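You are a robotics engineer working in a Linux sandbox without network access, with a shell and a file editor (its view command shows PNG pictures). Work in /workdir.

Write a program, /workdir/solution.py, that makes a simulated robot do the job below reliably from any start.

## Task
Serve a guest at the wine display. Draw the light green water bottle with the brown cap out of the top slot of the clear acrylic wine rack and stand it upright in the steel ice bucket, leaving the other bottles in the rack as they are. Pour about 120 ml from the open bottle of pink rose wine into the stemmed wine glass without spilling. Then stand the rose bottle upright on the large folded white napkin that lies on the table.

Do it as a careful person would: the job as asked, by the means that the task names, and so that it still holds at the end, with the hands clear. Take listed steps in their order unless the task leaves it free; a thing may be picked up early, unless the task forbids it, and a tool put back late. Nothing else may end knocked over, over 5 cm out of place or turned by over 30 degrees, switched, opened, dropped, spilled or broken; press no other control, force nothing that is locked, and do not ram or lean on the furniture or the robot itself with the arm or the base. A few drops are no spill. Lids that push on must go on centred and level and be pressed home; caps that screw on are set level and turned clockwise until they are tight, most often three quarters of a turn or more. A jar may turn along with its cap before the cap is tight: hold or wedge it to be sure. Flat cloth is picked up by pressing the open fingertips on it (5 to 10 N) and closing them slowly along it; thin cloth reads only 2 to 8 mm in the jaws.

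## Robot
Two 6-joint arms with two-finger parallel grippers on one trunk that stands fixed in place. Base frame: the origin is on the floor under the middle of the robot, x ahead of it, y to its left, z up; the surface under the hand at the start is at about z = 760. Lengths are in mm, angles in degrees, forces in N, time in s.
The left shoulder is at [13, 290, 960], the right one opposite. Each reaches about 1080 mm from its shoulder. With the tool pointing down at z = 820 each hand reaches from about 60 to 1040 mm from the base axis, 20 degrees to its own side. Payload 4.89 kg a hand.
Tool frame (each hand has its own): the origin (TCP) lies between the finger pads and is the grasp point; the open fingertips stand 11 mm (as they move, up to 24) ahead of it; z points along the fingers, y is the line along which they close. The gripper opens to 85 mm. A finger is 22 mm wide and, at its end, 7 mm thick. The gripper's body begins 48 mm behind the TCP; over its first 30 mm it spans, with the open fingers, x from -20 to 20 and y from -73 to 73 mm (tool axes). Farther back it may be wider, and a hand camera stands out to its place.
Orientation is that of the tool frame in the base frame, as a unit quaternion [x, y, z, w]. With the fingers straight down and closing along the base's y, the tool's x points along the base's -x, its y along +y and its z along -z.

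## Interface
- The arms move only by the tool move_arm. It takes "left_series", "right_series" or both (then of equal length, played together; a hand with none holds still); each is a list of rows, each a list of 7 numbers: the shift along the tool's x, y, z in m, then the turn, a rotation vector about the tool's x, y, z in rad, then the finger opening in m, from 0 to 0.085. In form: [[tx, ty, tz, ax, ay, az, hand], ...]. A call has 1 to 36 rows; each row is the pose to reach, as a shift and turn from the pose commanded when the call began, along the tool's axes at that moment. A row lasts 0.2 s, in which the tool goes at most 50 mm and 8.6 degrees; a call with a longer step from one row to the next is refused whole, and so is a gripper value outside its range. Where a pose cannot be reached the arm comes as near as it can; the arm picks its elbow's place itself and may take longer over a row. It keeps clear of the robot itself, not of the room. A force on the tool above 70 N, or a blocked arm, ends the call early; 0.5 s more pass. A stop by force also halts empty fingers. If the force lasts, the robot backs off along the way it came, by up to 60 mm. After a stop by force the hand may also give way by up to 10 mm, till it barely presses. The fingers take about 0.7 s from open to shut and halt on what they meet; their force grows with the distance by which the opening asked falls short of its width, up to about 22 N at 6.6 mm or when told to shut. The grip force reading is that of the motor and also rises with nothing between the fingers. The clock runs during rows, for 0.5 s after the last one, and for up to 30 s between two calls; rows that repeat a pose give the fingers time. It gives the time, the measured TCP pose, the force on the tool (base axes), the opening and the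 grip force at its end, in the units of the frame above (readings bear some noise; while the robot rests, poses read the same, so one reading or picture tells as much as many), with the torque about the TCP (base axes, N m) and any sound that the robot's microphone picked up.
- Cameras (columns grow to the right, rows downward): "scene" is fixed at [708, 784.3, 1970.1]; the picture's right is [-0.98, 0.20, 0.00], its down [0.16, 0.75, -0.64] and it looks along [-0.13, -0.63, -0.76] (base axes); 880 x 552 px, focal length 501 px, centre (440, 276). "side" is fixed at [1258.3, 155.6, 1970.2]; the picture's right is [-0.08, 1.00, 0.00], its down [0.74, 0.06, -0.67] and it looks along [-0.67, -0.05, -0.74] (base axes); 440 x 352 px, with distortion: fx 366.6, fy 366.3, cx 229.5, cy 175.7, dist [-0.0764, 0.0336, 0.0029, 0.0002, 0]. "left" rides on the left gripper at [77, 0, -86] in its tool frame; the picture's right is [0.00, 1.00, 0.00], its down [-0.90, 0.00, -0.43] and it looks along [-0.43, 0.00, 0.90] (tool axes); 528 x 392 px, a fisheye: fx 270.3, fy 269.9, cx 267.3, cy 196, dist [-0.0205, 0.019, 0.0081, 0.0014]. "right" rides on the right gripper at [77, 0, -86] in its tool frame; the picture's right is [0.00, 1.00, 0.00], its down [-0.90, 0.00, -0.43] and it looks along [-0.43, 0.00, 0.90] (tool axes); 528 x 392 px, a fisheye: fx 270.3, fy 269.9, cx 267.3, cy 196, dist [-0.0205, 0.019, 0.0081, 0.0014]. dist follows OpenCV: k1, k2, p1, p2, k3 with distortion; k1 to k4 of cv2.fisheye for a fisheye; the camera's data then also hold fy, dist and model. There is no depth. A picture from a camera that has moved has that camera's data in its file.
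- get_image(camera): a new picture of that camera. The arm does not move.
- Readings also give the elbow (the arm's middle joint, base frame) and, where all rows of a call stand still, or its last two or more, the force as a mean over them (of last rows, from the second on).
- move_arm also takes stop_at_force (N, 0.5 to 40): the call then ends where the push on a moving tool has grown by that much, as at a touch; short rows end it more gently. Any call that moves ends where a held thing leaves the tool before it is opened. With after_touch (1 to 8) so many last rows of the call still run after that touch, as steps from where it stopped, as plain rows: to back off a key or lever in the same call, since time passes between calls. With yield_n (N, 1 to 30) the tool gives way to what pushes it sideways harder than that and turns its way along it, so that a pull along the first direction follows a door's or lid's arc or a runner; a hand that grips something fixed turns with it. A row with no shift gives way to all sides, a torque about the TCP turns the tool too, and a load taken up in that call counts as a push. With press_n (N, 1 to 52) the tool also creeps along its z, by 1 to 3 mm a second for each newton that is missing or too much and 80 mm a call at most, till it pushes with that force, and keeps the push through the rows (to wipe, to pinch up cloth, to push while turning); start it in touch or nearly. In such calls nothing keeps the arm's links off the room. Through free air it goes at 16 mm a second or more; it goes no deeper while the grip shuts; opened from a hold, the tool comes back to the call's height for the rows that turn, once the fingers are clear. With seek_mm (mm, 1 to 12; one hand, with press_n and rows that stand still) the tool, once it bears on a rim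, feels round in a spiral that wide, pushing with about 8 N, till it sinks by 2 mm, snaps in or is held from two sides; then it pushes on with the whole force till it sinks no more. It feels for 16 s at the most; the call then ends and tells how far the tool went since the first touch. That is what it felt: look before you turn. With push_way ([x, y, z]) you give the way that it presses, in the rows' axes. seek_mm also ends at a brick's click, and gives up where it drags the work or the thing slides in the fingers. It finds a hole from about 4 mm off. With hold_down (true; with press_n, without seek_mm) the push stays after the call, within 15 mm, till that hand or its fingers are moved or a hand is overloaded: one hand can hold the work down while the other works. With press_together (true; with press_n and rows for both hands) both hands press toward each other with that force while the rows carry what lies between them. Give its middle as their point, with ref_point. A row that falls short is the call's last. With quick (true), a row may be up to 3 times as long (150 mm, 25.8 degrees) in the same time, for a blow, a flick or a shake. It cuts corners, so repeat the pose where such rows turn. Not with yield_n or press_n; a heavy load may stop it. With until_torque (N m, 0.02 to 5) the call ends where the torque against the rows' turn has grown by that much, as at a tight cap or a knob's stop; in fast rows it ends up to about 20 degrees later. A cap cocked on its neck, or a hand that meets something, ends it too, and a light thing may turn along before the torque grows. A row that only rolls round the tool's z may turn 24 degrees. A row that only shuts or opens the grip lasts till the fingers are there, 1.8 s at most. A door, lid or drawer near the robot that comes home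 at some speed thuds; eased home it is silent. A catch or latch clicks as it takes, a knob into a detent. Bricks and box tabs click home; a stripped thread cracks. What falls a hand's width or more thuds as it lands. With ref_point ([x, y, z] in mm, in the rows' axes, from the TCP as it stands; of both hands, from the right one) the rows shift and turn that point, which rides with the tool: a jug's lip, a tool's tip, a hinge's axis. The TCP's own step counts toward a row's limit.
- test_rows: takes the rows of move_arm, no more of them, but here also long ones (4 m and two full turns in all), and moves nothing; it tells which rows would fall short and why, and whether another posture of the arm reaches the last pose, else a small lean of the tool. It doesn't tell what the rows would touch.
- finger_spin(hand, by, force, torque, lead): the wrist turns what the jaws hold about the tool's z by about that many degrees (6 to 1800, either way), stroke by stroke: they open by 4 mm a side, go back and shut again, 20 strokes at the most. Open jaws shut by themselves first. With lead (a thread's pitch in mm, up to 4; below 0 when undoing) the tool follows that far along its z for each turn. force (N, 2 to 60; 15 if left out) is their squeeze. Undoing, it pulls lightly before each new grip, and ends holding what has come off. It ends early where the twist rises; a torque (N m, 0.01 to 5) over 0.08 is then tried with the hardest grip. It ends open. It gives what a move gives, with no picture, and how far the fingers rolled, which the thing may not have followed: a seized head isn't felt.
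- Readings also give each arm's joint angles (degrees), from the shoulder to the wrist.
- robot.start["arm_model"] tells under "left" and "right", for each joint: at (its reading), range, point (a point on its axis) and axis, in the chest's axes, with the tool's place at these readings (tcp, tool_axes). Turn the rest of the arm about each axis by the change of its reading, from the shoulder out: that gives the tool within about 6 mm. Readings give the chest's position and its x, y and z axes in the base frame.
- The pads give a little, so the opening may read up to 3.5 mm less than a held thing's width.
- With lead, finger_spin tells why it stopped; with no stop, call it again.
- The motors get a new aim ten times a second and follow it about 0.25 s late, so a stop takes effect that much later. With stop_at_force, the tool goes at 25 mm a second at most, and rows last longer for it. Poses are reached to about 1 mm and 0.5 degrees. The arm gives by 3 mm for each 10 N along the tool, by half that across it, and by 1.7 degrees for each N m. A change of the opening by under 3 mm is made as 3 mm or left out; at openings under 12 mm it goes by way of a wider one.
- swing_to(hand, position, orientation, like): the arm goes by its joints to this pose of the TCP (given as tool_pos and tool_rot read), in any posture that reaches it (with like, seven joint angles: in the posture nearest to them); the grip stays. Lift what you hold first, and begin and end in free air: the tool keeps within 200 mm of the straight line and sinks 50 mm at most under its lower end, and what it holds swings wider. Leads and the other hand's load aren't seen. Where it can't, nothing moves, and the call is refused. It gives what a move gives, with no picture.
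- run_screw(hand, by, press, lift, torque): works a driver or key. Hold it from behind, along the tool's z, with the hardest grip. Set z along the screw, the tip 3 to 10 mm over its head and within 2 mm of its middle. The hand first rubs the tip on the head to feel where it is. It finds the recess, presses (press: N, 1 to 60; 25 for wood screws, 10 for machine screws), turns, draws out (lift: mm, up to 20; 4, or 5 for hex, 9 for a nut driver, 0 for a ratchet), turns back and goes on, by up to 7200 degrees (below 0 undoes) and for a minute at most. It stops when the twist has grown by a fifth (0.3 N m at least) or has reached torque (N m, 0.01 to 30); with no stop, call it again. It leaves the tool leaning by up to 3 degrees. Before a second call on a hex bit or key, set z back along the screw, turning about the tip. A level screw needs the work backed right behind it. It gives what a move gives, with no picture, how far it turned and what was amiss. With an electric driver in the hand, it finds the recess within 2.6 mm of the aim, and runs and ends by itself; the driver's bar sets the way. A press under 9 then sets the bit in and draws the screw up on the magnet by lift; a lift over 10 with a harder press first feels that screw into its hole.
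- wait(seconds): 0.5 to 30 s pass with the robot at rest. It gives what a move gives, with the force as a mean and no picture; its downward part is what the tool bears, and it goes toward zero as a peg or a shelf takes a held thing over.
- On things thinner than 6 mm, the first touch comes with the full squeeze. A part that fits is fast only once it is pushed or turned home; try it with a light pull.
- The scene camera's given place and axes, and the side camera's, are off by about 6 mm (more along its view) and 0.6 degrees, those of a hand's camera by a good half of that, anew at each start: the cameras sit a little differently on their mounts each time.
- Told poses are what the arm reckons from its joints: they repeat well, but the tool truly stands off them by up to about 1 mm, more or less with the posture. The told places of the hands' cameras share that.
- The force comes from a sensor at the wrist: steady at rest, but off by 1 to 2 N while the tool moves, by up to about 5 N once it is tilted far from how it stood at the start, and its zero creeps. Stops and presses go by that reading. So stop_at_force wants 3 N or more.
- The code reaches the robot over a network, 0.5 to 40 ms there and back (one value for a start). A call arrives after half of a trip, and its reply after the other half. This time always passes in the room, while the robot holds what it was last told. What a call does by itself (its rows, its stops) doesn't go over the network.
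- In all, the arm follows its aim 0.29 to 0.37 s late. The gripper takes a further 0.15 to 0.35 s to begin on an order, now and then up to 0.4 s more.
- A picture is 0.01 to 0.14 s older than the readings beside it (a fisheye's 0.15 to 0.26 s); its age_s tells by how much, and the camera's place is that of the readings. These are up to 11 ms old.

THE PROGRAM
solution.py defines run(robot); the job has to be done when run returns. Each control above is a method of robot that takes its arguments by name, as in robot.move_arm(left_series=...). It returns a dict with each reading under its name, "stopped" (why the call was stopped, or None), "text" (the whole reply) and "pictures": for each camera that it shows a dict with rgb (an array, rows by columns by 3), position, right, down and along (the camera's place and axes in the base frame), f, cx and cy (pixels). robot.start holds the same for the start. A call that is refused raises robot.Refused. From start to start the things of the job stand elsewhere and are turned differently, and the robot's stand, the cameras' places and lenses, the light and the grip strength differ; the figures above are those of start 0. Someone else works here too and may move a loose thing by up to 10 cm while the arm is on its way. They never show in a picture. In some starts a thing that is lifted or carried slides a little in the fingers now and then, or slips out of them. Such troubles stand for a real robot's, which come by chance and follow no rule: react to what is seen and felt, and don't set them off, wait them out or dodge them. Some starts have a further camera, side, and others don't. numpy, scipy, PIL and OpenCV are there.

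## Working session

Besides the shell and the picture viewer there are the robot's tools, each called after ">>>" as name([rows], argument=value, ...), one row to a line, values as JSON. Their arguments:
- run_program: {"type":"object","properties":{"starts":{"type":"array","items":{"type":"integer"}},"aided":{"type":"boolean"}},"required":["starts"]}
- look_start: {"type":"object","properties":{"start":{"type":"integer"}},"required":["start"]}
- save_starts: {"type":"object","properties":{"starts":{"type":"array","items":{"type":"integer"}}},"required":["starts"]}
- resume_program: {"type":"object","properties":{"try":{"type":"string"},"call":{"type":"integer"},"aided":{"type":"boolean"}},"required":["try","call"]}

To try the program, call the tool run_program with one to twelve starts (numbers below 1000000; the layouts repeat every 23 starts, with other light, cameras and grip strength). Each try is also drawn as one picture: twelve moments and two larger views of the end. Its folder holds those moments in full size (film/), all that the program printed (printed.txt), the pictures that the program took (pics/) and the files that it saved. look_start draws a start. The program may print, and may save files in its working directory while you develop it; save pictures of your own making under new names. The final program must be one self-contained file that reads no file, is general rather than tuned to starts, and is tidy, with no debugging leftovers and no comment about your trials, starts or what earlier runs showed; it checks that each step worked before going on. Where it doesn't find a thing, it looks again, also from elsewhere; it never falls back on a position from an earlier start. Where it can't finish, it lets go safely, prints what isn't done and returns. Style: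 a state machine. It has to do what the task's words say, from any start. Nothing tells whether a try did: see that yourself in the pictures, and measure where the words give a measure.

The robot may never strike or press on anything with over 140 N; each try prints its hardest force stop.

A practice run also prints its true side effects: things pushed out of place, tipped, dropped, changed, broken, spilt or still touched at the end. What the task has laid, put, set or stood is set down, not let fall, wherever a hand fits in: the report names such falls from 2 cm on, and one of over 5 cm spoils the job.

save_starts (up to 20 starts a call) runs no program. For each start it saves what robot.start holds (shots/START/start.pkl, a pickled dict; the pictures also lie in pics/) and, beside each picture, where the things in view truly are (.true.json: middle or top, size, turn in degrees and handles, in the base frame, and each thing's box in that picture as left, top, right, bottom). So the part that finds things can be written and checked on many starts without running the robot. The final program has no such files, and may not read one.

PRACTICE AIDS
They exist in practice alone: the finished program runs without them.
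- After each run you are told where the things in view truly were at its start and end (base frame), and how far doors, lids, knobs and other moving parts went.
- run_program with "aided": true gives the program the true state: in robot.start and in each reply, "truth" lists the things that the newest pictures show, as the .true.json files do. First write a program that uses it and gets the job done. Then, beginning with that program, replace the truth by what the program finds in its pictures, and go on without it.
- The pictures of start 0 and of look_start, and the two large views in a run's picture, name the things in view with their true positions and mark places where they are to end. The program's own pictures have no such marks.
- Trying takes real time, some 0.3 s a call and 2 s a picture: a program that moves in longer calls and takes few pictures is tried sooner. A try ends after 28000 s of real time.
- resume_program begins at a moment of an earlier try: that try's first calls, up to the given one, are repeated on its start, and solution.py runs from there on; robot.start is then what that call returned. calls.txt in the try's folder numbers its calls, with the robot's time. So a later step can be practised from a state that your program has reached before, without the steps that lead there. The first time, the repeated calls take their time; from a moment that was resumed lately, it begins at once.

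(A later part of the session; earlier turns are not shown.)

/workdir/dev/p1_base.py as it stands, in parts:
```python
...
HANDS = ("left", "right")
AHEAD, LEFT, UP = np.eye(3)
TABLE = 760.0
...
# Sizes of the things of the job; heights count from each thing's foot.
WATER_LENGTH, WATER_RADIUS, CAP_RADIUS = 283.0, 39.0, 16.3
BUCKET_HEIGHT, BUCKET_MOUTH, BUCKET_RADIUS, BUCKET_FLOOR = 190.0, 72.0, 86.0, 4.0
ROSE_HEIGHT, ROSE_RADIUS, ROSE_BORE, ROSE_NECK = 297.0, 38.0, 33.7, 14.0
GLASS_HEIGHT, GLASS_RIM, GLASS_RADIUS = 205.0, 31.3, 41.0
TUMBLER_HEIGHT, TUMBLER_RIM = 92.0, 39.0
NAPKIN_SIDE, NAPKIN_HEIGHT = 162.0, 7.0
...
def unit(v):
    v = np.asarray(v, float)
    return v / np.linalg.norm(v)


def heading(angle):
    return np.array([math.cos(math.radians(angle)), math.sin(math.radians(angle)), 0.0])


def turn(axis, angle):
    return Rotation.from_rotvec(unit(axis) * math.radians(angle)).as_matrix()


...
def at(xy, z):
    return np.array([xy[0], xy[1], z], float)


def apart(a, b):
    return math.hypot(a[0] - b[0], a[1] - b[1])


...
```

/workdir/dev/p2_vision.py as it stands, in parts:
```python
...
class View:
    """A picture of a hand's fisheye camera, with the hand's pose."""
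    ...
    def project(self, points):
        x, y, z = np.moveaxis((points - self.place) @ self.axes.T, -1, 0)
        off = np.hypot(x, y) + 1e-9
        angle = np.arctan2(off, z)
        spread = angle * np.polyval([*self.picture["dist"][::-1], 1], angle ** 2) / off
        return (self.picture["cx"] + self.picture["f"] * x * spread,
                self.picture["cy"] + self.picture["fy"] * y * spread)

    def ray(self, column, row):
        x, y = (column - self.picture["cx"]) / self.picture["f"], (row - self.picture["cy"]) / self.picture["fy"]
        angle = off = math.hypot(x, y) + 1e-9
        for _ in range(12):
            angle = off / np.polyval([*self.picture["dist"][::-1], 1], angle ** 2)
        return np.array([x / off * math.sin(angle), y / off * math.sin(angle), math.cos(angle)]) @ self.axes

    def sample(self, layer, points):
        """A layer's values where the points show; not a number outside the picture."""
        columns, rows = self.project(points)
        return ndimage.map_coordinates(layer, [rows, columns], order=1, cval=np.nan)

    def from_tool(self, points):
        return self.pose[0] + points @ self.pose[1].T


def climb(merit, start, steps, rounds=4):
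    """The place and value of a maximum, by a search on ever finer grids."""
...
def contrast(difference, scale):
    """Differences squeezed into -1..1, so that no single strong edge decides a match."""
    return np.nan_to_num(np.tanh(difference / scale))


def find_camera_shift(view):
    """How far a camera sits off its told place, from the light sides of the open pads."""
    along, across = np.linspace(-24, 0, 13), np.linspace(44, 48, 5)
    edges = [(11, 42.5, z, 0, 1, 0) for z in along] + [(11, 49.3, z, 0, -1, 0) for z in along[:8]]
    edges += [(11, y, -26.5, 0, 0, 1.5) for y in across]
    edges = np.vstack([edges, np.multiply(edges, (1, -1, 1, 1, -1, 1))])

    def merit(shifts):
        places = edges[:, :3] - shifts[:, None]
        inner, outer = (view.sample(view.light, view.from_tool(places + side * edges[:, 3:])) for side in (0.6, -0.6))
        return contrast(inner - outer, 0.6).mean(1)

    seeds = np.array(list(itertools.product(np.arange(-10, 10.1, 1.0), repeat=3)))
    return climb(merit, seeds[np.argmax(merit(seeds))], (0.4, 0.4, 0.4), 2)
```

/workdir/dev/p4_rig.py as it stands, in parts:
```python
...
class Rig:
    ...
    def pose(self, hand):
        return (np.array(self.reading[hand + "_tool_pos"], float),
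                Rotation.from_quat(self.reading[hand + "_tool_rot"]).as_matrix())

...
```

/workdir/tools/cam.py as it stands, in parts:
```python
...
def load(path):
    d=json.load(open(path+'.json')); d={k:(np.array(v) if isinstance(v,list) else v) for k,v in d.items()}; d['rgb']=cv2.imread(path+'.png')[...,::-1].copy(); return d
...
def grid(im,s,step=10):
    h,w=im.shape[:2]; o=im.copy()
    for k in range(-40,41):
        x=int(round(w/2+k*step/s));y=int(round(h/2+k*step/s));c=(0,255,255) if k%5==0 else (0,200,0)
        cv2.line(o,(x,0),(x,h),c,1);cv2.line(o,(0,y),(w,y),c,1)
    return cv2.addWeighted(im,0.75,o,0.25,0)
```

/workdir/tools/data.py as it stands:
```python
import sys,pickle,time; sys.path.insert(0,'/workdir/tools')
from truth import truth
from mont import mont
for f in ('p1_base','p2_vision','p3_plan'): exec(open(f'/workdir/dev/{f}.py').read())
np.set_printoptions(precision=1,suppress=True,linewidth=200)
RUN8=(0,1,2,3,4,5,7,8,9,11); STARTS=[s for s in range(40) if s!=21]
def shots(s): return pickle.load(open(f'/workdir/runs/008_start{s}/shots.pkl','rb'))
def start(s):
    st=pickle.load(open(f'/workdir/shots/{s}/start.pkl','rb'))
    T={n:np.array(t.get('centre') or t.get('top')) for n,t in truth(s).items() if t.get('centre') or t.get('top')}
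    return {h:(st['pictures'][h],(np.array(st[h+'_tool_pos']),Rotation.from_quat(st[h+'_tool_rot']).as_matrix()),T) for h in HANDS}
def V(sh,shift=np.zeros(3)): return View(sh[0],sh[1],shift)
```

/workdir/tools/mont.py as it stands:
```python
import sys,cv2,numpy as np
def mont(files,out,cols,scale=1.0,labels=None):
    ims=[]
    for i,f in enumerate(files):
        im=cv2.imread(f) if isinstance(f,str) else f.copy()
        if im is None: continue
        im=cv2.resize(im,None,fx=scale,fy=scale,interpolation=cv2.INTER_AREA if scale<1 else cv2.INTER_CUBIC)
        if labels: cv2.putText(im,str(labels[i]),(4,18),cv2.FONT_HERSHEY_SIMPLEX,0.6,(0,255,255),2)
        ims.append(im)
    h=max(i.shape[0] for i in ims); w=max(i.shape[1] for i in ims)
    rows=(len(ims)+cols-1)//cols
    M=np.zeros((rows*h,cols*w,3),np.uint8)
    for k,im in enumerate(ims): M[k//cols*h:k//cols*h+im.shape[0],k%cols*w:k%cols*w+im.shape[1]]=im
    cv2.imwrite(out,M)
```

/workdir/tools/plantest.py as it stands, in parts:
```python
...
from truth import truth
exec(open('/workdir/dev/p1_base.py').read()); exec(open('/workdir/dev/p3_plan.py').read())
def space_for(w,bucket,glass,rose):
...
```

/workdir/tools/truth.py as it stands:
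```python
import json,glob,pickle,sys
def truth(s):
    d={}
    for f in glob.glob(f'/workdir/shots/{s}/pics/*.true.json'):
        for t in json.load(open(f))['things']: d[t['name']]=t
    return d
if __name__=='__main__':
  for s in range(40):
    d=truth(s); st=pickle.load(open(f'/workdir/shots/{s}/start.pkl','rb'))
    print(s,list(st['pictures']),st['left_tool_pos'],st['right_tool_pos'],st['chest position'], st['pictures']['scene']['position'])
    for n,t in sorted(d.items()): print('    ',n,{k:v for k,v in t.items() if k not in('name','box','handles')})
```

```bash
cd /workdir && python3 - <<'EOF'
s=open('dev/p2_vision.py').read()
i=s.index('def find_camera_shift')
s=s[:i]+'''def grid(*axes):
    return np.stack(np.meshgrid(*axes, indexing="ij"), -1)


def find_camera_shift(view):
    """How far a camera sits off its told place, from the light sides of the open pads, or None."""
    along = np.linspace(-24, 0, 13)
    edges = [(11, 44.1, z, 0, 1, 0) for z in along] + [(11, 49.4, z, 0, -1, 0) for z in along[:8]]
    edges += [(11, y, -26.5, 0, 0, 1.5) for y in np.linspace(45.3, 48.2, 5)]
    edges = np.vstack([edges, np.multiply(edges, (1, -1, 1, 1, -1, 1))])

    def merit(shifts):
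        places = edges[:, :3] - shifts[:, None]
        inner, outer = (view.sample(view.light, view.from_tool(places + side * edges[:, 3:])) for side in (0.8, -0.8))
        return contrast(inner - outer, 0.6).mean(1) - 0.0003 * (shifts ** 2).sum(1)

    seeds = grid(np.arange(-10, 11.0), np.arange(-8, 9.0), np.arange(-12, 13.0)).reshape(-1, 3)
    shift, match = climb(merit, seeds[np.argmax(merit(seeds))], (0.4, 0.4, 0.4), 2)
    return shift if match > 0.45 else None


class Map:
    """A level patch of the room, onto which pictures are spread to be searched."""

    def __init__(self, low, high, step):
        self.step = step
        self.places = grid(*(np.arange(a, b + step, step) for a, b in zip(low, high)))

    @classmethod
    def around(cls, spot, reach, step):
        return cls(np.subtract(spot[:2], reach), np.add(spot[:2], reach), step)

    def spread(self, view, layer, height):
        points = np.dstack([self.places, np.full(self.places.shape[:2], height)])
        return view.sample(layer, points).astype(np.float32)

    def shifted(self, layer, offset):
        """The layer's values that far from each place."""
        move = np.array([[1, 0, offset[1] / self.step], [0, 1, offset[0] / self.step]])
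        return cv2.warpAffine(layer, move, layer.shape[::-1], flags=cv2.INTER_LINEAR | cv2.WARP_INVERSE_MAP,
                              borderValue=np.nan)

    def pixel(self, view, height):
        """The width that a pixel covers near the patch's middle."""
        return np.linalg.norm(at(self.places.mean((0, 1)), height) - view.place) / view.picture["f"]

    def ring(self, view, height, radius):
        """How well a thin dark ring shows round each place."""
        light = self.spread(view, view.light, height)
        gap = max(2.2, 1.8 * self.pixel(view, height))
        total = 0
        for angle in range(0, 360, 12):
            inner, line, outer = (self.shifted(light, heading(angle) * (radius + d)) for d in (-gap, 0, gap))
            total = total + contrast(np.maximum(np.minimum(inner, outer) - line, -0.02), 0.06)
        return total / 30

    def agree(self, matches, slack):
        """The mean of the two best views' matches, each allowed to be a little off."""
        loose = [ndimage.grey_dilation(m, structure=-0.05 * (grid(*[np.arange(-slack, slack + 0.1, self.step)] * 2) ** 2).sum(-1) / slack ** 2) for m in matches]
        return np.sort(loose, 0)[-2:].mean(0)

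    def best(self, match):
        index = np.unravel_index(np.argmax(match), match.shape)
        return self.places[index], float(match[index])
'''
open('dev/p2_vision.py','w').write(s)
EOF
python3 - <<'EOF'
exec(open('/workdir/tools/data.py').read())
ims=[]
for s in RUN8:
    d=shots(s); cs={h:find_camera_shift(V(d['survey_'+h])) for h in HANDS}; T=d['glass_a'][2]; g=T['wine glass']; o=[]
    for sh in (np.zeros(3),cs['left']):
        m=Map.around(g,90,0.75); r=m.ring(V(d['glass_a'],sh),965,31.3); p,v=m.best(r); r2=r.copy(); r2[np.linalg.norm(m.places-p,axis=-1)<10]=0
        o+=[p-g[:2],round(v,2),round(r2.max(),2)]
    t=time.time(); m=Map((150,-650),(800,600),1.5); R=[m.ring(V(d['survey_'+h],cs[h]),965,31.3) for h in HANDS]; r=m.agree(R,4.5); p,v=m.best(r); r2=r.copy(); r2[np.linalg.norm(m.places-p,axis=-1)<20]=0
    o+=['|',p-g[:2],round(v,2),round(r2.max(),2),round(time.time()-t,1)]
    g=T['rose wine bottle']
    R=[m.ring(V(d['survey_'+h],cs[h]),1057,12) for h in HANDS]; r=m.agree(R,4.5); p,v=m.best(r); r2=r.copy(); r2[np.linalg.norm(m.places-p,axis=-1)<20]=0
    o+=['|',p-g[:2],round(v,2),round(r2.max(),2)]
    print(s,*o)
    if s in (0,2,4,7):
      for n,z,re,vs in (('wine bucket',950,110,('survey_left','survey_right')),('rose wine bottle',1057,50,('survey_left','survey_right','rose_a')),('wine glass',965,60,('survey_left','glass_a'))):
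        for k in vs:
            if k not in d: k='survey_right'
            v=V(d[k],cs['right' if k in('survey_right','rose_a') else 'left']); m=Map.around(T[n],re,re/110); im=np.dstack([m.spread(v,v.picture['rgb'][...,c].astype(np.float32),z) for c in (2,1,0)]); ims.append(np.nan_to_num(im).astype(np.uint8))
mont(ims,'v/a.png',7,1.0)
EOF
```

```text
0 [-2.2  0.8] 0.91 0.06 [0.  0.8] 0.9 0.07 | [-2.  1.] 0.58 0.07 0.5 | [ 1.  -0.5] 0.83 0.19
1 [-3.8 -2.2] 0.62 0.05 [1.5 0. ] 0.63 0.05 | [-2.5  0. ] 0.45 0.08 0.5 | [ 0.5 -1.5] 0.93 0.16
2 [-0.8  3. ] 0.72 0.06 [-0.8 -0.8] 0.73 0.05 | [-0.5 -0.5] 0.52 0.09 0.5 | [-0.5 -0.5] 0.69 0.17
3 [ 3.8 -3.8] 0.92 0.13 [ 0.  -2.2] 0.94 0.11 | [-2.5 -0.5] 0.77 0.18 0.5 | [-0.5  0. ] 0.89 0.16
4 [-0.8  2.2] 0.79 0.08 [-0.8  0. ] 0.88 0.07 | [-3.  0.] 0.24 0.05 0.5 | [-3.  -0.5] 0.82 0.16
5 [ 3.  -0.8] 0.67 0.11 [0.8 0. ] 0.65 0.08 | [-422.5  234.5] 0.09 0.07 0.5 | [0.5 3.5] 0.65 0.16
7 [ 6.8 -3.8] 0.86 0.08 [ 3.8 -3. ] 0.96 0.09 | [ 1.5 -4. ] 0.68 0.09 0.6 | [ 2. -5.] 0.86 0.17
8 [0.8 0. ] 0.95 0.1 [1.5 0. ] 0.96 0.08 | [ 1. -1.] 0.37 0.09 0.6 | [ 2. -1.] 0.87 0.15
9 [1.5 0.8] 0.84 0.08 [1.5 0.8] 0.84 0.08 | [-2.5  0. ] 0.4 0.06 0.6 | [-2.5 -0.5] 0.87 0.16
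11 [ 0. -9.] 0.58 0.06 [-1.5 -6.8] 0.63 0.06 | [-343.5   46. ] 0.17 0.1 0.5 | [-1.5  0. ] 0.85 0.28
```

View /workdir/v/a.png

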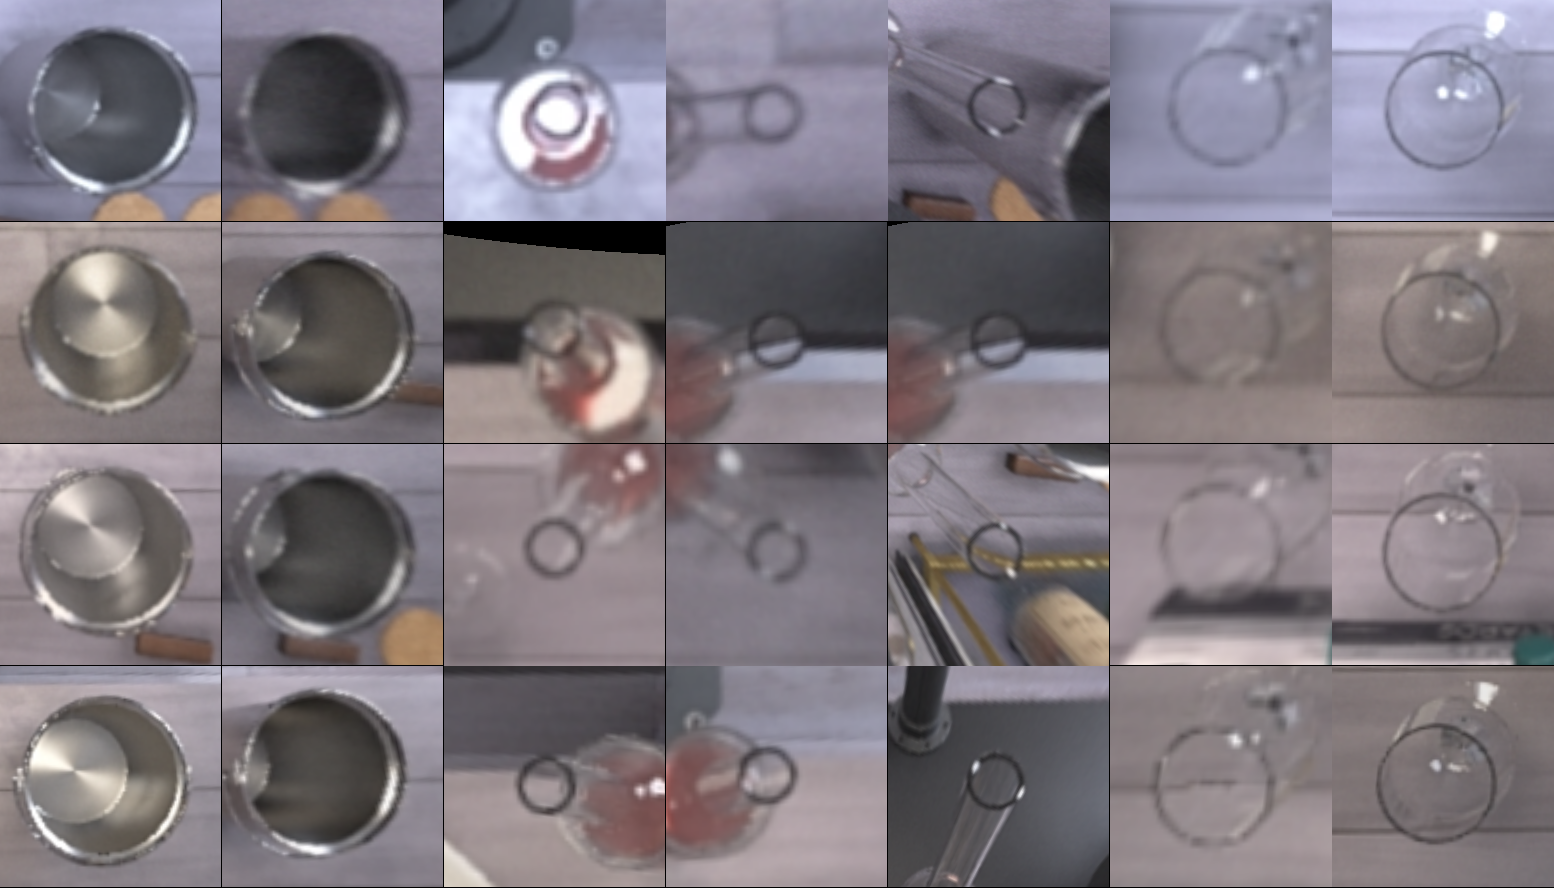

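```bash
cd /workdir && python3 - <<'EOF'
exec(open('/workdir/tools/data.py').read())
np.set_printoptions(precision=2)
ims=[]
for s in RUN8:
    d=shots(s); cs=find_camera_shift(V(d['survey_left'])); w=d['rack_c'][2]['mineral water bottle']; o=[]
    for k in ('rack_a','rack_b','rack_c'):
        v=V(d[k],cs); c=np.array([w[0]-143,w[1],1202.])
        P=c+grid(np.zeros(1),np.arange(-8,9.),np.arange(-8,9.)).reshape(-1,3)
        off=unit((v.place-c)*[0,1,1])
        G=c+[120,0,0]+off*22+grid(np.zeros(1),np.arange(-4,5.),np.arange(-4,5.)).reshape(-1,3)
        o+=[np.array([np.mean(v.sample(L,P)) for L in (v.red,v.blue,v.light-np.median(v.light))]),np.array([np.mean(v.sample(L,G)) for L in (v.red,v.blue)]),'|']
        P=c+grid(np.zeros(1),np.arange(-30,30.,0.4),np.arange(-30,30,0.4))[0].transpose(1,0,2)[::-1,::-1]
        im=np.nan_to_num(np.dstack([v.sample(v.picture['rgb'][...,j].astype(np.float32),P) for j in (2,1,0)])).astype(np.uint8).copy()
        cv2.circle(im,(74,74),int(16.3/0.4),(0,255,255),1); ims.append(im)
    print(s,*o)
mont([ims[3*i+j] for j in range(3) for i in range(10)],'v/a.png',10,1.0)
EOF
```

```text
0 [ 0.15 -0.12 -0.7 ] [-0.24 -0.42] | [ 0.15 -0.1  -0.44] [-0.27 -0.47] | [ 0.15 -0.1  -0.35] [-0.29 -0.51] |
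1 [ 0.13 -0.07 -0.62] [-0.26 -0.55] | [ 0.12 -0.05 -0.4 ] [-0.27 -0.46] | [ 0.11 -0.04 -0.28] [-0.3 -0.5] |
2 [ 0.13 -0.08 -0.72] [-0.25 -0.47] | [ 0.12 -0.06 -0.44] [-0.28 -0.48] | [ 0.11 -0.04 -0.3 ] [-0.3  -0.53] |
3 [ 0.14 -0.1  -0.68] [-0.26 -0.47] | [ 0.12 -0.09 -0.33] [-0.29 -0.51] | [ 0.12 -0.08 -0.18] [-0.31 -0.54] |
4 [ 0.14 -0.11 -0.73] [-0.22 -0.39] | [ 0.13 -0.09 -0.4 ] [-0.28 -0.49] | [ 0.13 -0.08 -0.31] [-0.3  -0.54] |
5 [ 0.15 -0.12 -0.76] [-0.25 -0.45] | [ 0.15 -0.1  -0.48] [-0.28 -0.49] | [ 0.15 -0.09 -0.33] [-0.3  -0.53] |
7 [ 0.13 -0.09 -0.74] [-0.22 -0.41] | [ 0.12 -0.08 -0.46] [-0.3  -0.51] | [ 0.11 -0.07 -0.32] [-0.32 -0.55] |
8 [ 0.13 -0.08 -0.7 ] [-0.24 -0.45] | [ 0.11 -0.06 -0.4 ] [-0.28 -0.48] | [ 0.11 -0.04 -0.26] [-0.3  -0.52] |
9 [ 0.13 -0.1  -0.65] [-0.24 -0.44] | [ 0.13 -0.09 -0.4 ] [-0.29 -0.5 ] | [ 0.12 -0.08 -0.26] [-0.3  -0.53] |
11 [ 0.12 -0.08 -0.64] [-0.28 -0.55] | [ 0.12 -0.04 -0.48] [-0.29 -0.49] | [ 0.11 -0.03 -0.37] [-0.31 -0.53] |
```

View /workdir/v/a.png

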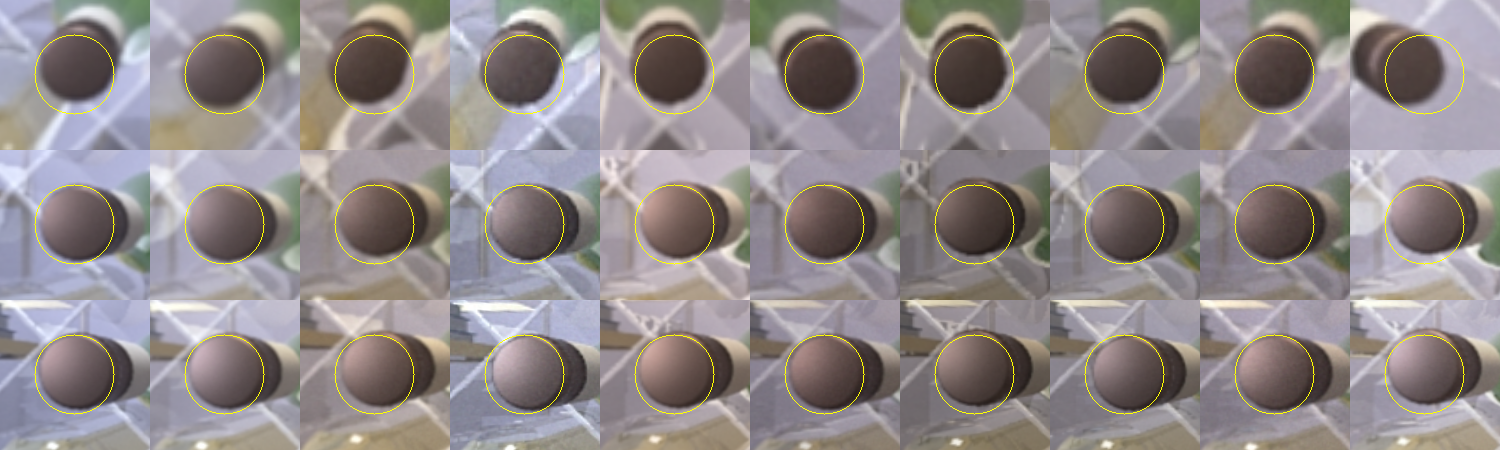

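```bash
cd /workdir && python3 - <<'EOF'
s=open('dev/p2_vision.py').read()
i=s.index('class Map')
s=s[:i]+'''class Map:
    """A level patch of the room, onto which pictures are spread to be searched."""

    def __init__(self, low, high, step):
        self.step = step
        self.places = grid(*(np.arange(a, b + step, step) for a, b in zip(low, high)))

    def spread(self, view, height):
        points = np.dstack([self.places, np.full(self.places.shape[:2], height)])
        return view.sample(view.light, points).astype(np.float32)

    def shifted(self, layer, offset):
        """The layer's values that far from each place."""
        move = np.array([[1, 0, offset[1] / self.step], [0, 1, offset[0] / self.step]])
        return cv2.warpAffine(layer, move, layer.shape[::-1], flags=cv2.INTER_LINEAR | cv2.WARP_INVERSE_MAP,
                              borderValue=np.nan)

    def glass_ring(self, view, height, radius):
        """How well a thin dark ring shows round each place."""
        light = self.spread(view, height)
        gap = max(2.2, 1.8 * np.linalg.norm(at(self.places.mean((0, 1)), height) - view.place) / view.picture["f"])
        total = 0
        for angle in range(0, 360, 12):
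            inner, line, outer = (self.shifted(light, heading(angle) * (radius + d)) for d in (-gap, 0, gap))
            total = total + contrast(np.maximum(np.minimum(inner, outer) - line, -0.02), 0.06)
        return total / 30

    def steel_rim(self, view):
        """How well the edges of the bucket's rolled rim run round each place."""
        slope = np.stack(np.gradient(self.spread(view, TABLE + BUCKET_HEIGHT), self.step), -1)
        total = 0
        for angle in range(0, 360, 10):
            radial, tangent = (np.abs(slope @ heading(angle + a)[:2]) for a in (0, 90))
            edge = (contrast(radial, 0.03) - contrast(tangent, 0.03)).astype(np.float32)
            total = total + sum(np.nan_to_num(self.shifted(edge, heading(angle) * r)) for r in (72, 76, 80, 84))
        return total / (36 * 4) * 2

    def white_square(self, view):
        """How well a square of the napkin's size, lighter than the table, shows round each place."""
        light, match = self.spread(view, TABLE + NAPKIN_HEIGHT), -1
        for angle in range(0, 90, 4):
            total = 0
            for out in (heading(angle + quarter) for quarter in range(0, 360, 90)):
                edge = contrast(self.shifted(light, -5 * out) - self.shifted(light, 5 * out), 0.12)
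                total = total + sum(np.nan_to_num(self.shifted(edge, NAPKIN_SIDE * (out / 2 + t * np.cross(UP, out))))
                                    for t in np.linspace(-0.44, 0.44, 6))
            match = np.maximum(match, total / 24)
        return match


# For each thing: how it is matched, the map's step, the map's margin and the least match that counts.
LOOKS = {
    "glass": (lambda area, view: area.glass_ring(view, TABLE + GLASS_HEIGHT, GLASS_RIM), 1.5, 40, 0.25),
    "rose": (lambda area, view: area.glass_ring(view, TABLE + ROSE_HEIGHT, ROSE_NECK - 2), 1.5, 20, 0.4),
    "tumbler": (lambda area, view: area.glass_ring(view, TABLE + TUMBLER_HEIGHT, TUMBLER_RIM), 1.5, 48, 0.15),
    "bucket": (Map.steel_rim, 2.5, 90, 0.35),
    "napkin": (Map.white_square, 3.0, 125, 0.5),
}


def find_anywhere(name, views):
    """Where on the table two views agree on a thing, or None."""
    matcher, step, margin, enough = LOOKS[name]
    area = Map((170 - margin, -680 - margin), (780 + margin, 600 + margin), step)
    slack = grid(*[np.arange(-4, 5) * step] * 2)
    matches = [ndimage.grey_dilation(matcher(area, view), structure=-0.002 * (slack ** 2).sum(-1)) for view in views]
    second, first = np.sort(matches, 0)[-2:]
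    match = np.minimum((first + second) / 2, 2 * second)
    best = np.unravel_index(np.argmax(match), match.shape)
    DEBUG.append((name,match[best],match[np.linalg.norm(area.places-area.places[best],axis=-1)>40].max(),area.places[best]))
    return area.places[best] if match[best] > enough else None


def find_near(name, view, spot, reach=14.0):
    """Where one view shows a thing close to a spot, or None."""
    matcher, step, margin, enough = LOOKS[name]
    area = Map(np.subtract(spot, reach + margin), np.add(spot, reach + margin), step / 2)
    match = np.where(np.linalg.norm(area.places - spot, axis=-1) <= reach, matcher(area, view), -1)
    best = np.unravel_index(np.argmax(match), match.shape)
    DEBUG.append((name,match[best],0,area.places[best]))
    return area.places[best] if match[best] > enough and apart(area.places[best], spot) < reach - 2 else None


def cap_match(views, tips, axis=AHEAD):
    """How well the outline of a dark brown cap shows for each of these places of its top."""
    total = 0
    for view in views:
        toward = unit(np.cross(axis, np.cross(view.place - tips.mean(0), axis)))
        spokes = np.array([turn(axis, angle) @ toward for angle in range(5, 360, 10)])
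        rim = np.outer(np.where(spokes @ toward > 0, CAP_LENGTH, 2.0), axis)
        inner, outer = (tips[:, None] + rim + spokes * (CAP_RADIUS + d) for d in (-1.5, 1.5))
        total = total + contrast(view.sample(view.light, outer) - view.sample(view.light, inner), 0.4).mean(1)
        total = total + contrast(view.sample(view.red, inner) - view.sample(view.red, outer), 0.15).mean(1)
    return total / len(views)


def spot_cap(view):
    """Roughly where the brown cap of the light green bottle is, seen from in front of the rack, or None."""
    tips = grid(np.arange(580, 860, 8.0), np.arange(-330, 200, 3.0), [RACK_SLOT]).reshape(-1, 3)
    face = tips[:, None] + [(0, 0, 0), (0, 10, 0), (0, -10, 0), (0, 0, 10), (0, 0, -10)]
    body = tips[:, None] + [(115, 0, 20), (115, 12, 14), (115, -12, 14)]
    brown = contrast(view.sample(view.red, face), 0.1) + contrast(np.median(view.light) - view.sample(view.light, face), 0.4)
    green = contrast(-view.sample(view.red + view.blue, body), 0.5)
    match = np.minimum(brown.mean(1) / 2, green.mean(1))
    DEBUG.append(('spot',match.max(),match[np.abs(tips[:,1]-tips[np.argmax(match),1])>30].max(),tips[np.argmax(match)]))
    return fit_cap([view], tips[np.argmax(match)], (8, 2, 0)) if match.max() > 0.5 else None


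def fit_cap(views, guess, steps=(4, 2, 2), axis=AHEAD):
    """The middle of the cap's top by its outline in the views, or None."""
    tip, match = climb(lambda tips: cap_match(views, tips, axis), guess, steps, 3)
    DEBUG.append(('cap',match,0,tip))
    return tip if match > 0.5 else None
DEBUG=[]
'''
open('dev/p2_vision.py','w').write(s)
s=open('dev/p1_base.py').read()
s=s.replace("WATER_LENGTH, WATER_RADIUS, CAP_RADIUS = 283.0, 39.0, 16.3","WATER_LENGTH, WATER_RADIUS, CAP_LENGTH, CAP_RADIUS = 283.0, 39.0, 25.0, 15.8\nRACK_SLOT = TABLE + 442.0   # the height of a bottle's axis in the top slot")
open('dev/p1_base.py','w').write(s)
EOF
python3 - <<'EOF'
exec(open('/workdir/tools/data.py').read())
N={'glass':'wine glass','rose':'rose wine bottle','bucket':'wine bucket','napkin':'folded napkin','tumbler':'tumbler'}
for s in RUN8:
    d=shots(s); cs={h:find_camera_shift(V(d['survey_'+h])) for h in HANDS}; T=d['rack_c'][2]; o=[]
    vs=[V(d['survey_'+h],cs[h]) for h in HANDS]; t=time.time()
    for n in N:
        find_anywhere(n,vs); _,a,b,p=DEBUG[-1]; o+=[n[:2],p-T.get(N[n],np.zeros(3))[:2],'%.2f %.2f |'%(a,b)]
    print(s,*o,round(time.time()-t,1))
    w=T['mineral water bottle']-[141.5,0,0]; vs=[V(d[k],cs['left']) for k in ('rack_a','rack_b','rack_c')]
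    c=spot_cap(vs[0]); o=[DEBUG[-2][3]-w,'%.2f %.2f'%DEBUG[-2][1:3],DEBUG[-1][3]-w,'%.2f'%DEBUG[-1][1]]
    for sub in (vs[:2],vs):
        c=fit_cap(sub,c); o+=[c-w,'%.2f'%DEBUG[-1][1]]
    print('    ',*o)
EOF
```

```text
0 gl [-2.5  0. ] 0.56 0.09 | ro [ 1. -1.] 0.84 0.19 | bu [-4. -1.] 0.87 0.30 | na [-1.  5.] 0.90 0.51 | tu [ 578.  -408.5] 0.15 0.07 | 4.3
     [43.5 -3.  -1. ] 0.85 0.20 [14.2  1.9 -1. ] 1.30 [ 6.6  2.1 -0.1] 1.19 [1.7 1.7 0.3] 1.09
1 gl [-1.5 -1. ] 0.44 0.07 | ro [ 0.5 -0.5] 0.92 0.14 | bu [-9.  -4.5] 0.78 0.34 | na [0. 2.] 0.94 0.47 | tu [ 578. -359.] 0.19 0.07 | 4.4
     [ 3.5 -2.  -1. ] 0.88 0.47 [ 4.4  4.9 -1. ] 0.92 [ 5.3  3.3 -0.8] 0.98 [3.1 3.3 0.1] 0.99
2 gl [-1.  0.] 0.55 0.09 | ro [-0.5  0.5] 0.69 0.14 | bu [-3.  -3.5] 0.81 0.36 | na [2. 1.] 0.88 0.52 | tu [ 527. -410.] 0.18 0.05 | 4.7
     [29.5  3.  -1. ] 0.87 0.07 [ 8.2  5.4 -1. ] 1.20 [5.9 3.7 0.6] 1.03 [3.7 3.2 1.2] 1.06
3 gl [-1.5  0. ] 0.76 0.18 | ro [-0.5 -0.5] 0.91 0.18 | bu [-7.5 -1. ] 0.77 0.32 | na [-4.  3.] 0.98 0.47 | tu [ 576.5 -411.5] 0.47 0.22 | 4.2
     [43.5  6.  -1. ] 0.86 0.10 [ 8.8  4.7 -1. ] 1.18 [ 6.6  3.8 -0.3] 1.11 [ 4.4  3.3 -0.1] 1.10
4 gl [-3.5 -1. ] 0.26 0.06 | ro [-3.   0.5] 0.84 0.16 | bu [-5. -4.] 0.81 0.36 | na [-4.  2.] 0.90 0.46 | tu [ 573.5 -459.5] 0.18 0.06 | 4.6
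     [51.5  2.  -1. ] 0.84 0.30 [16.8  2.  -1. ] 1.24 [5.7 2.2 0.1] 1.32 [2.2 2.2 0.8] 1.13
5 gl [-423.  235.] 0.07 0.06 | ro [0.5 3. ] 0.70 0.15 | bu [-4.5 -5.5] 0.85 0.34 | na [-2.  6.] 0.90 0.52 | tu [ 581. -503.] 0.20 0.07 | 4.4
     [27.5  4.  -1. ] 0.87 0.45 [-1.8  1.1 -1. ] 1.16 [-0.1  1.1 -0.3] 1.11 [-0.1  1.8 -0.1] 1.11
7 gl [ 1.  -3.5] 0.69 0.04 | ro [ 0.5 -4. ] 0.86 0.18 | bu [ -3.  -12.5] 0.87 0.33 | na [ 3. -4.] 0.96 0.46 | tu [ 585.5 -465.5] 0.35 0.08 | 4.6
     [35.5  5.  -1. ] 0.85 0.43 [ 2.6  3.  -1. ] 1.38 [-0.9  2.3  1.4] 1.02 [-0.9  2.6  1.7] 1.01
8 gl [ 0.5 -0.5] 0.35 0.07 | ro [ 2.  -1.5] 0.90 0.17 | bu [-3.5 -4.5] 0.81 0.31 | na [1. 2.] 0.96 0.45 | tu [ 581. -410.] 0.38 0.11 | 3.2
     [43.5  0.  -1. ] 0.85 0.08 [ 9.7  2.7 -1. ] 1.28 [ 6.6  2.4 -0.6] 1.25 [ 3.1  2.  -0.1] 1.17
9 gl [-1.5 -1. ] 0.40 0.05 | ro [-2.5 -1. ] 0.85 0.15 | bu [-4. -2.] 0.82 0.36 | na [-3.  2.] 0.95 0.45 | tu [ 575.  -408.5] 0.18 0.07 | 4.3
     [35.5  0.  -1. ] 0.86 0.06 [ 1.7  1.6 -1. ] 1.12 [-0.1  1.3 -0.3] 1.08 [-0.5  2.  -0.1] 1.07
11 gl [ 155.5 -108. ] 0.06 0.06 | ro [-1.5 -0.5] 0.85 0.13 | bu [-3. -5.] 0.79 0.36 | na [-4.  1.] 0.95 0.46 | tu [ 576.5 -611. ] 0.15 0.07 | 3.6
     [ 3.5 11.  -1. ] 0.90 0.65 [ 5.3  2.3 -1. ] 1.07 [4.4 2.6 1.7] 0.99 [2.2 3.2 2.3] 0.93
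```

```bash
cd /workdir && sed -i 's/(Map.steel_rim, 2.5, 90, 0.35)/(Map.steel_rim, 2.5, 90, 0.48)/; s/(Map.white_square, 3.0, 125, 0.5)/(Map.white_square, 3.0, 125, 0.62)/; s/self.spread(view, TABLE + BUCKET_HEIGHT), self.step/self.spread(view, TABLE + BUCKET_HEIGHT - 5), self.step/; s/TUMBLER_RIM), 1.5, 48, 0.15/TUMBLER_RIM), 1.5, 48, 0.0/' dev/p2_vision.py && python3 - <<'EOF'
exec(open('/workdir/tools/data.py').read())
D=[]
for s in RUN8:
    d=shots(s); cs=find_camera_shift(V(d['survey_left'])); w=d['rack_c'][2]['mineral water bottle']-[141.5,0,0]; D.append((w,[V(d[k],cs) for k in ('rack_a','rack_b','rack_c')]))
for CAP_LENGTH in (18,21,25):
  for CAP_RADIUS in (15,15.8,16.5):
    E=[];M=[]
    for w,vs in D: E.append(fit_cap(vs,w+[5,2,1])-w); M.append(DEBUG[-1][1])
    print(CAP_LENGTH,CAP_RADIUS,np.mean(E,0),np.std(E,0),np.mean(M).round(2))
N={'glass':'wine glass','rose':'rose wine bottle','bucket':'wine bucket','napkin':'folded napkin'}
for s in range(10,34):
    if s==21: continue
    d=start(s); vs=[V(d[h],find_camera_shift(V(d[h]))) for h in HANDS]; T=d['left'][2]; o=[]
    for n in N:
        find_anywhere(n,vs); _,a,b,p=DEBUG[-1]; o+=[n[:2],p-T.get(N[n],np.zeros(3))[:2],'%.2f %.2f |'%(a,b)]
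    print(s,vs[0].pose[0].round(),*o)
EOF
```

```text
18 15 [0.1 0.6 0.6] [2.6 0.9 0.5] 1.11
18 15.8 [2.4 1.6 0.5] [2.  0.7 0.7] 1.16
18 16.5 [4.2 2.3 0.5] [2.  0.7 0.8] 1.1
21 15 [-0.1  1.1  0.6] [2.3 0.8 0.5] 1.16
21 15.8 [2.2 2.  0.5] [2.  0.7 0.7] 1.15
21 16.5 [4.4 2.9 0.5] [1.8 0.6 0.9] 1.04
25 15 [-0.3  1.6  0.6] [1.9 0.8 0.7] 1.16
25 15.8 [2.  2.6 0.6] [1.9 0.7 0.8] 1.07
25 16.5 [5.  3.7 0.5] [1.8 1.  0.9] 0.92
10 [ 513.  282. 1229.] gl [-4.  -1.5] 0.59 0.09 | ro [-3. -1.] 0.83 0.23 | bu [-5. -2.] 0.74 0.29 | na [-6.  4.] 0.81 0.45 |
11 [ 513.  281. 1230.] gl [-35. 804.] 0.03 0.01 | ro [207.  617.5] 0.16 0.15 | bu [2. 0.] 0.60 0.32 | na [-7.  4.] 0.73 0.45 |
12 [ 332.  200. 1474.] gl [-5.  -1.5] 0.45 0.04 | ro [ 326.5 -254.5] 0.13 0.10 | bu [-8.  -9.5] 0.61 0.35 | na [-6. -1.] 0.77 0.52 |
13 [ 368.  125. 1474.] gl [-1.5 -1. ] 0.35 0.15 | ro [-1.  -1.5] 0.93 0.22 | bu [-3.  -3.5] 0.75 0.36 | na [-3.  2.] 0.97 0.51 |
14 [ 318.  221. 1474.] gl [-1.5 -1. ] 0.49 0.09 | ro [-2.5 -1. ] 0.96 0.17 | bu [-4.  -1.5] 0.71 0.31 | na [-2.  1.] 0.91 0.47 |
15 [ 513.  282. 1229.] gl [-2. -2.] 0.55 0.04 | ro [  9.5 -74.5] 0.15 0.12 | bu [-4.5 -4. ] 0.57 0.35 | na [0. 1.] 0.70 0.51 |
16 [ 350.  168. 1474.] gl [-0.5 -1.5] 0.26 0.08 | ro [0.  2.5] 0.64 0.14 | bu [ 229.5 -774. ] 0.35 0.25 | na [1. 0.] 0.86 0.50 |
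17 [ 370.  116. 1472.] gl [-2.5 -5.5] 0.68 0.02 | ro [-1.5 -4. ] 0.57 0.17 | bu [-3.5 -8. ] 0.56 0.39 | na [-1. -7.] 0.83 0.48 |
18 [ 513.  281. 1230.] gl [ 0.5 -2.5] 0.26 0.07 | ro [ 1.  -1.5] 0.86 0.25 | bu [-4. -5.] 0.81 0.32 | na [1. 0.] 0.91 0.47 |
19 [ 513.  282. 1230.] gl [-2.5  1. ] 0.71 0.08 | ro [350.  287.5] 0.18 0.17 | bu [-5.  1.] 0.78 0.28 | na [-3.  6.] 0.79 0.50 |
20 [ 513.  282. 1230.] gl [-3. -1.] 0.52 0.02 | ro [212.5 484.5] 0.18 0.17 | bu [-5.  -2.5] 0.66 0.29 | na [-2.  3.] 0.81 0.47 |
22 [ 512.  282. 1230.] gl [-2.5 -2.5] 0.52 0.08 | ro [-0.5 -2.5] 0.59 0.23 | bu [-3.5 -8. ] 0.78 0.27 | na [-6. -2.] 0.90 0.59 |
23 [ 330.  203. 1474.] gl [-1.  -4.5] 0.60 0.04 | ro [ 314.5 -218.5] 0.17 0.13 | bu [ 206.  -923.5] 0.35 0.29 | na [-1. -4.] 0.78 0.44 |
24 [ 343.  182. 1474.] gl [-1.5  0.5] 0.59 0.10 | ro [-1.  1.] 0.83 0.16 | bu [-6.5  0.5] 0.75 0.31 | na [-3.  5.] 0.95 0.45 |
25 [ 349.  169. 1474.] gl [-2.5 -3. ] 0.60 0.12 | ro [ 331.  -140.5] 0.16 0.14 | bu [-3. -1.] 0.65 0.40 | na [-1. -2.] 0.76 0.54 |
26 [ 513.  282. 1230.] gl [-3.  0.] 0.37 0.02 | ro [ 4.  -6.5] 0.16 0.12 | bu [-5.  -3.5] 0.69 0.28 | na [-4.  3.] 0.95 0.46 |
27 [ 370.  118. 1474.] gl [-2.  -2.5] 0.29 0.02 | ro [ 1.5 -1. ] 0.14 0.12 | bu [-2.5 -4. ] 0.51 0.40 | na [-1. -4.] 0.84 0.44 |
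28 [ 513.  282. 1230.] gl [-115.5  625. ] 0.05 0.04 | ro [150.5 631.5] 0.17 0.14 | bu [-4.5 -8. ] 0.62 0.31 | na [-2. -3.] 0.71 0.47 |
29 [ 513.  282. 1229.] gl [-3.  2.] 0.50 0.05 | ro [-3.   3.5] 0.50 0.16 | bu [-3.5  3. ] 0.79 0.30 | na [-3.  3.] 0.86 0.51 |
30 [ 370.  118. 1474.] gl [-2.  -0.5] 0.71 0.10 | ro [-1. -1.] 0.89 0.27 | bu [-5.5 -2.5] 0.87 0.33 | na [ 0. -1.] 0.83 0.46 |
31 [ 352.  164. 1474.] gl [ 0.5 -2. ] 0.27 0.12 | ro [ 0.5 -1.5] 0.65 0.19 | bu [-1.  -4.5] 0.78 0.41 | na [1. 2.] 0.95 0.47 |
32 [ 362.  139. 1474.] gl [-4.5 -1. ] 0.41 0.05 | ro [-2.5 -1. ] 0.72 0.18 | bu [ 188.5 -817. ] 0.35 0.29 | na [-3. -1.] 0.80 0.49 |
33 [ 370.  118. 1473.] gl [-2.5 -3. ] 0.57 0.07 | ro [-1.5 -2.5] 0.80 0.25 | bu [-7.5 -4.5] 0.76 0.35 | na [ 0. -5.] 0.96 0.55 |
```

```bash
cd /workdir && python3 - <<'EOF'
s=open('dev/p2_vision.py').read()
s=s.replace('''        return (self.picture["cx"] + self.picture["f"] * x * spread,
                self.picture["cy"] + self.picture["fy"] * y * spread)''','''        return (self.picture["cx"] - 0.5 + self.picture["f"] * x * spread,
                self.picture["cy"] - 0.5 + self.picture["fy"] * y * spread)''')
i=s.index('    def ray('); j=s.index('    def sample(')
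s=s[:i]+s[j:]
open('dev/p2_vision.py','w').write(s)
s=open('dev/p1_base.py').read()
s=s.replace("283.0, 39.0, 25.0, 15.8","283.0, 39.0, 21.0, 15.2")
open('dev/p1_base.py','w').write(s)
EOF
python3 - <<'EOF'
exec(open('/workdir/tools/data.py').read())
ims=[];lab=[]
def show(v): return cv2.applyColorMap(np.clip(v.red*300+30,0,255).astype(np.uint8),cv2.COLORMAP_INFERNO)[:,130:400]
for s in RUN8:
    d=shots(s)
    if 'rose_c' not in d: continue
    cs=find_camera_shift(V(d['survey_right'])); T=d['rose_c'][2]['rose wine bottle']
    p=find_near('rose',V(d['rose_a'],cs),T[:2]); print(s,DEBUG[-1][3]-T[:2],DEBUG[-1][1])
    for k in ('rose_c','rose_d'): ims.append(show(V(d[k],cs))); lab.append(f'{s} {k}')
for n in 'v0_72 v0_81 p8 v1_72 q6 up1'.split():
    p,r=pickle.load(open(f'runs/007_start15/{n}.pkl','rb')); ims.append(show(View(p,(0,np.eye(3)),np.zeros(3)))); lab.append(n)
mont(ims,'v/a.png',6,1.0,lab)
EOF
```

```text
0 [-1.8 -1. ] 0.6791609
1 [ 0.5 -1. ] 0.5787751
3 [ 0.5 -2.5] 0.75089985
4 [-1.  -1.8] 0.84124076
5 [ 1.2 -1.8] 0.8696145
7 [ 2.8 -1.8] 0.7688315
8 [ 4.2 -2.5] 0.7623605
9 [ 0.5 -1.8] 0.6131985
11 [1.2 1.2] 0.36483568
```

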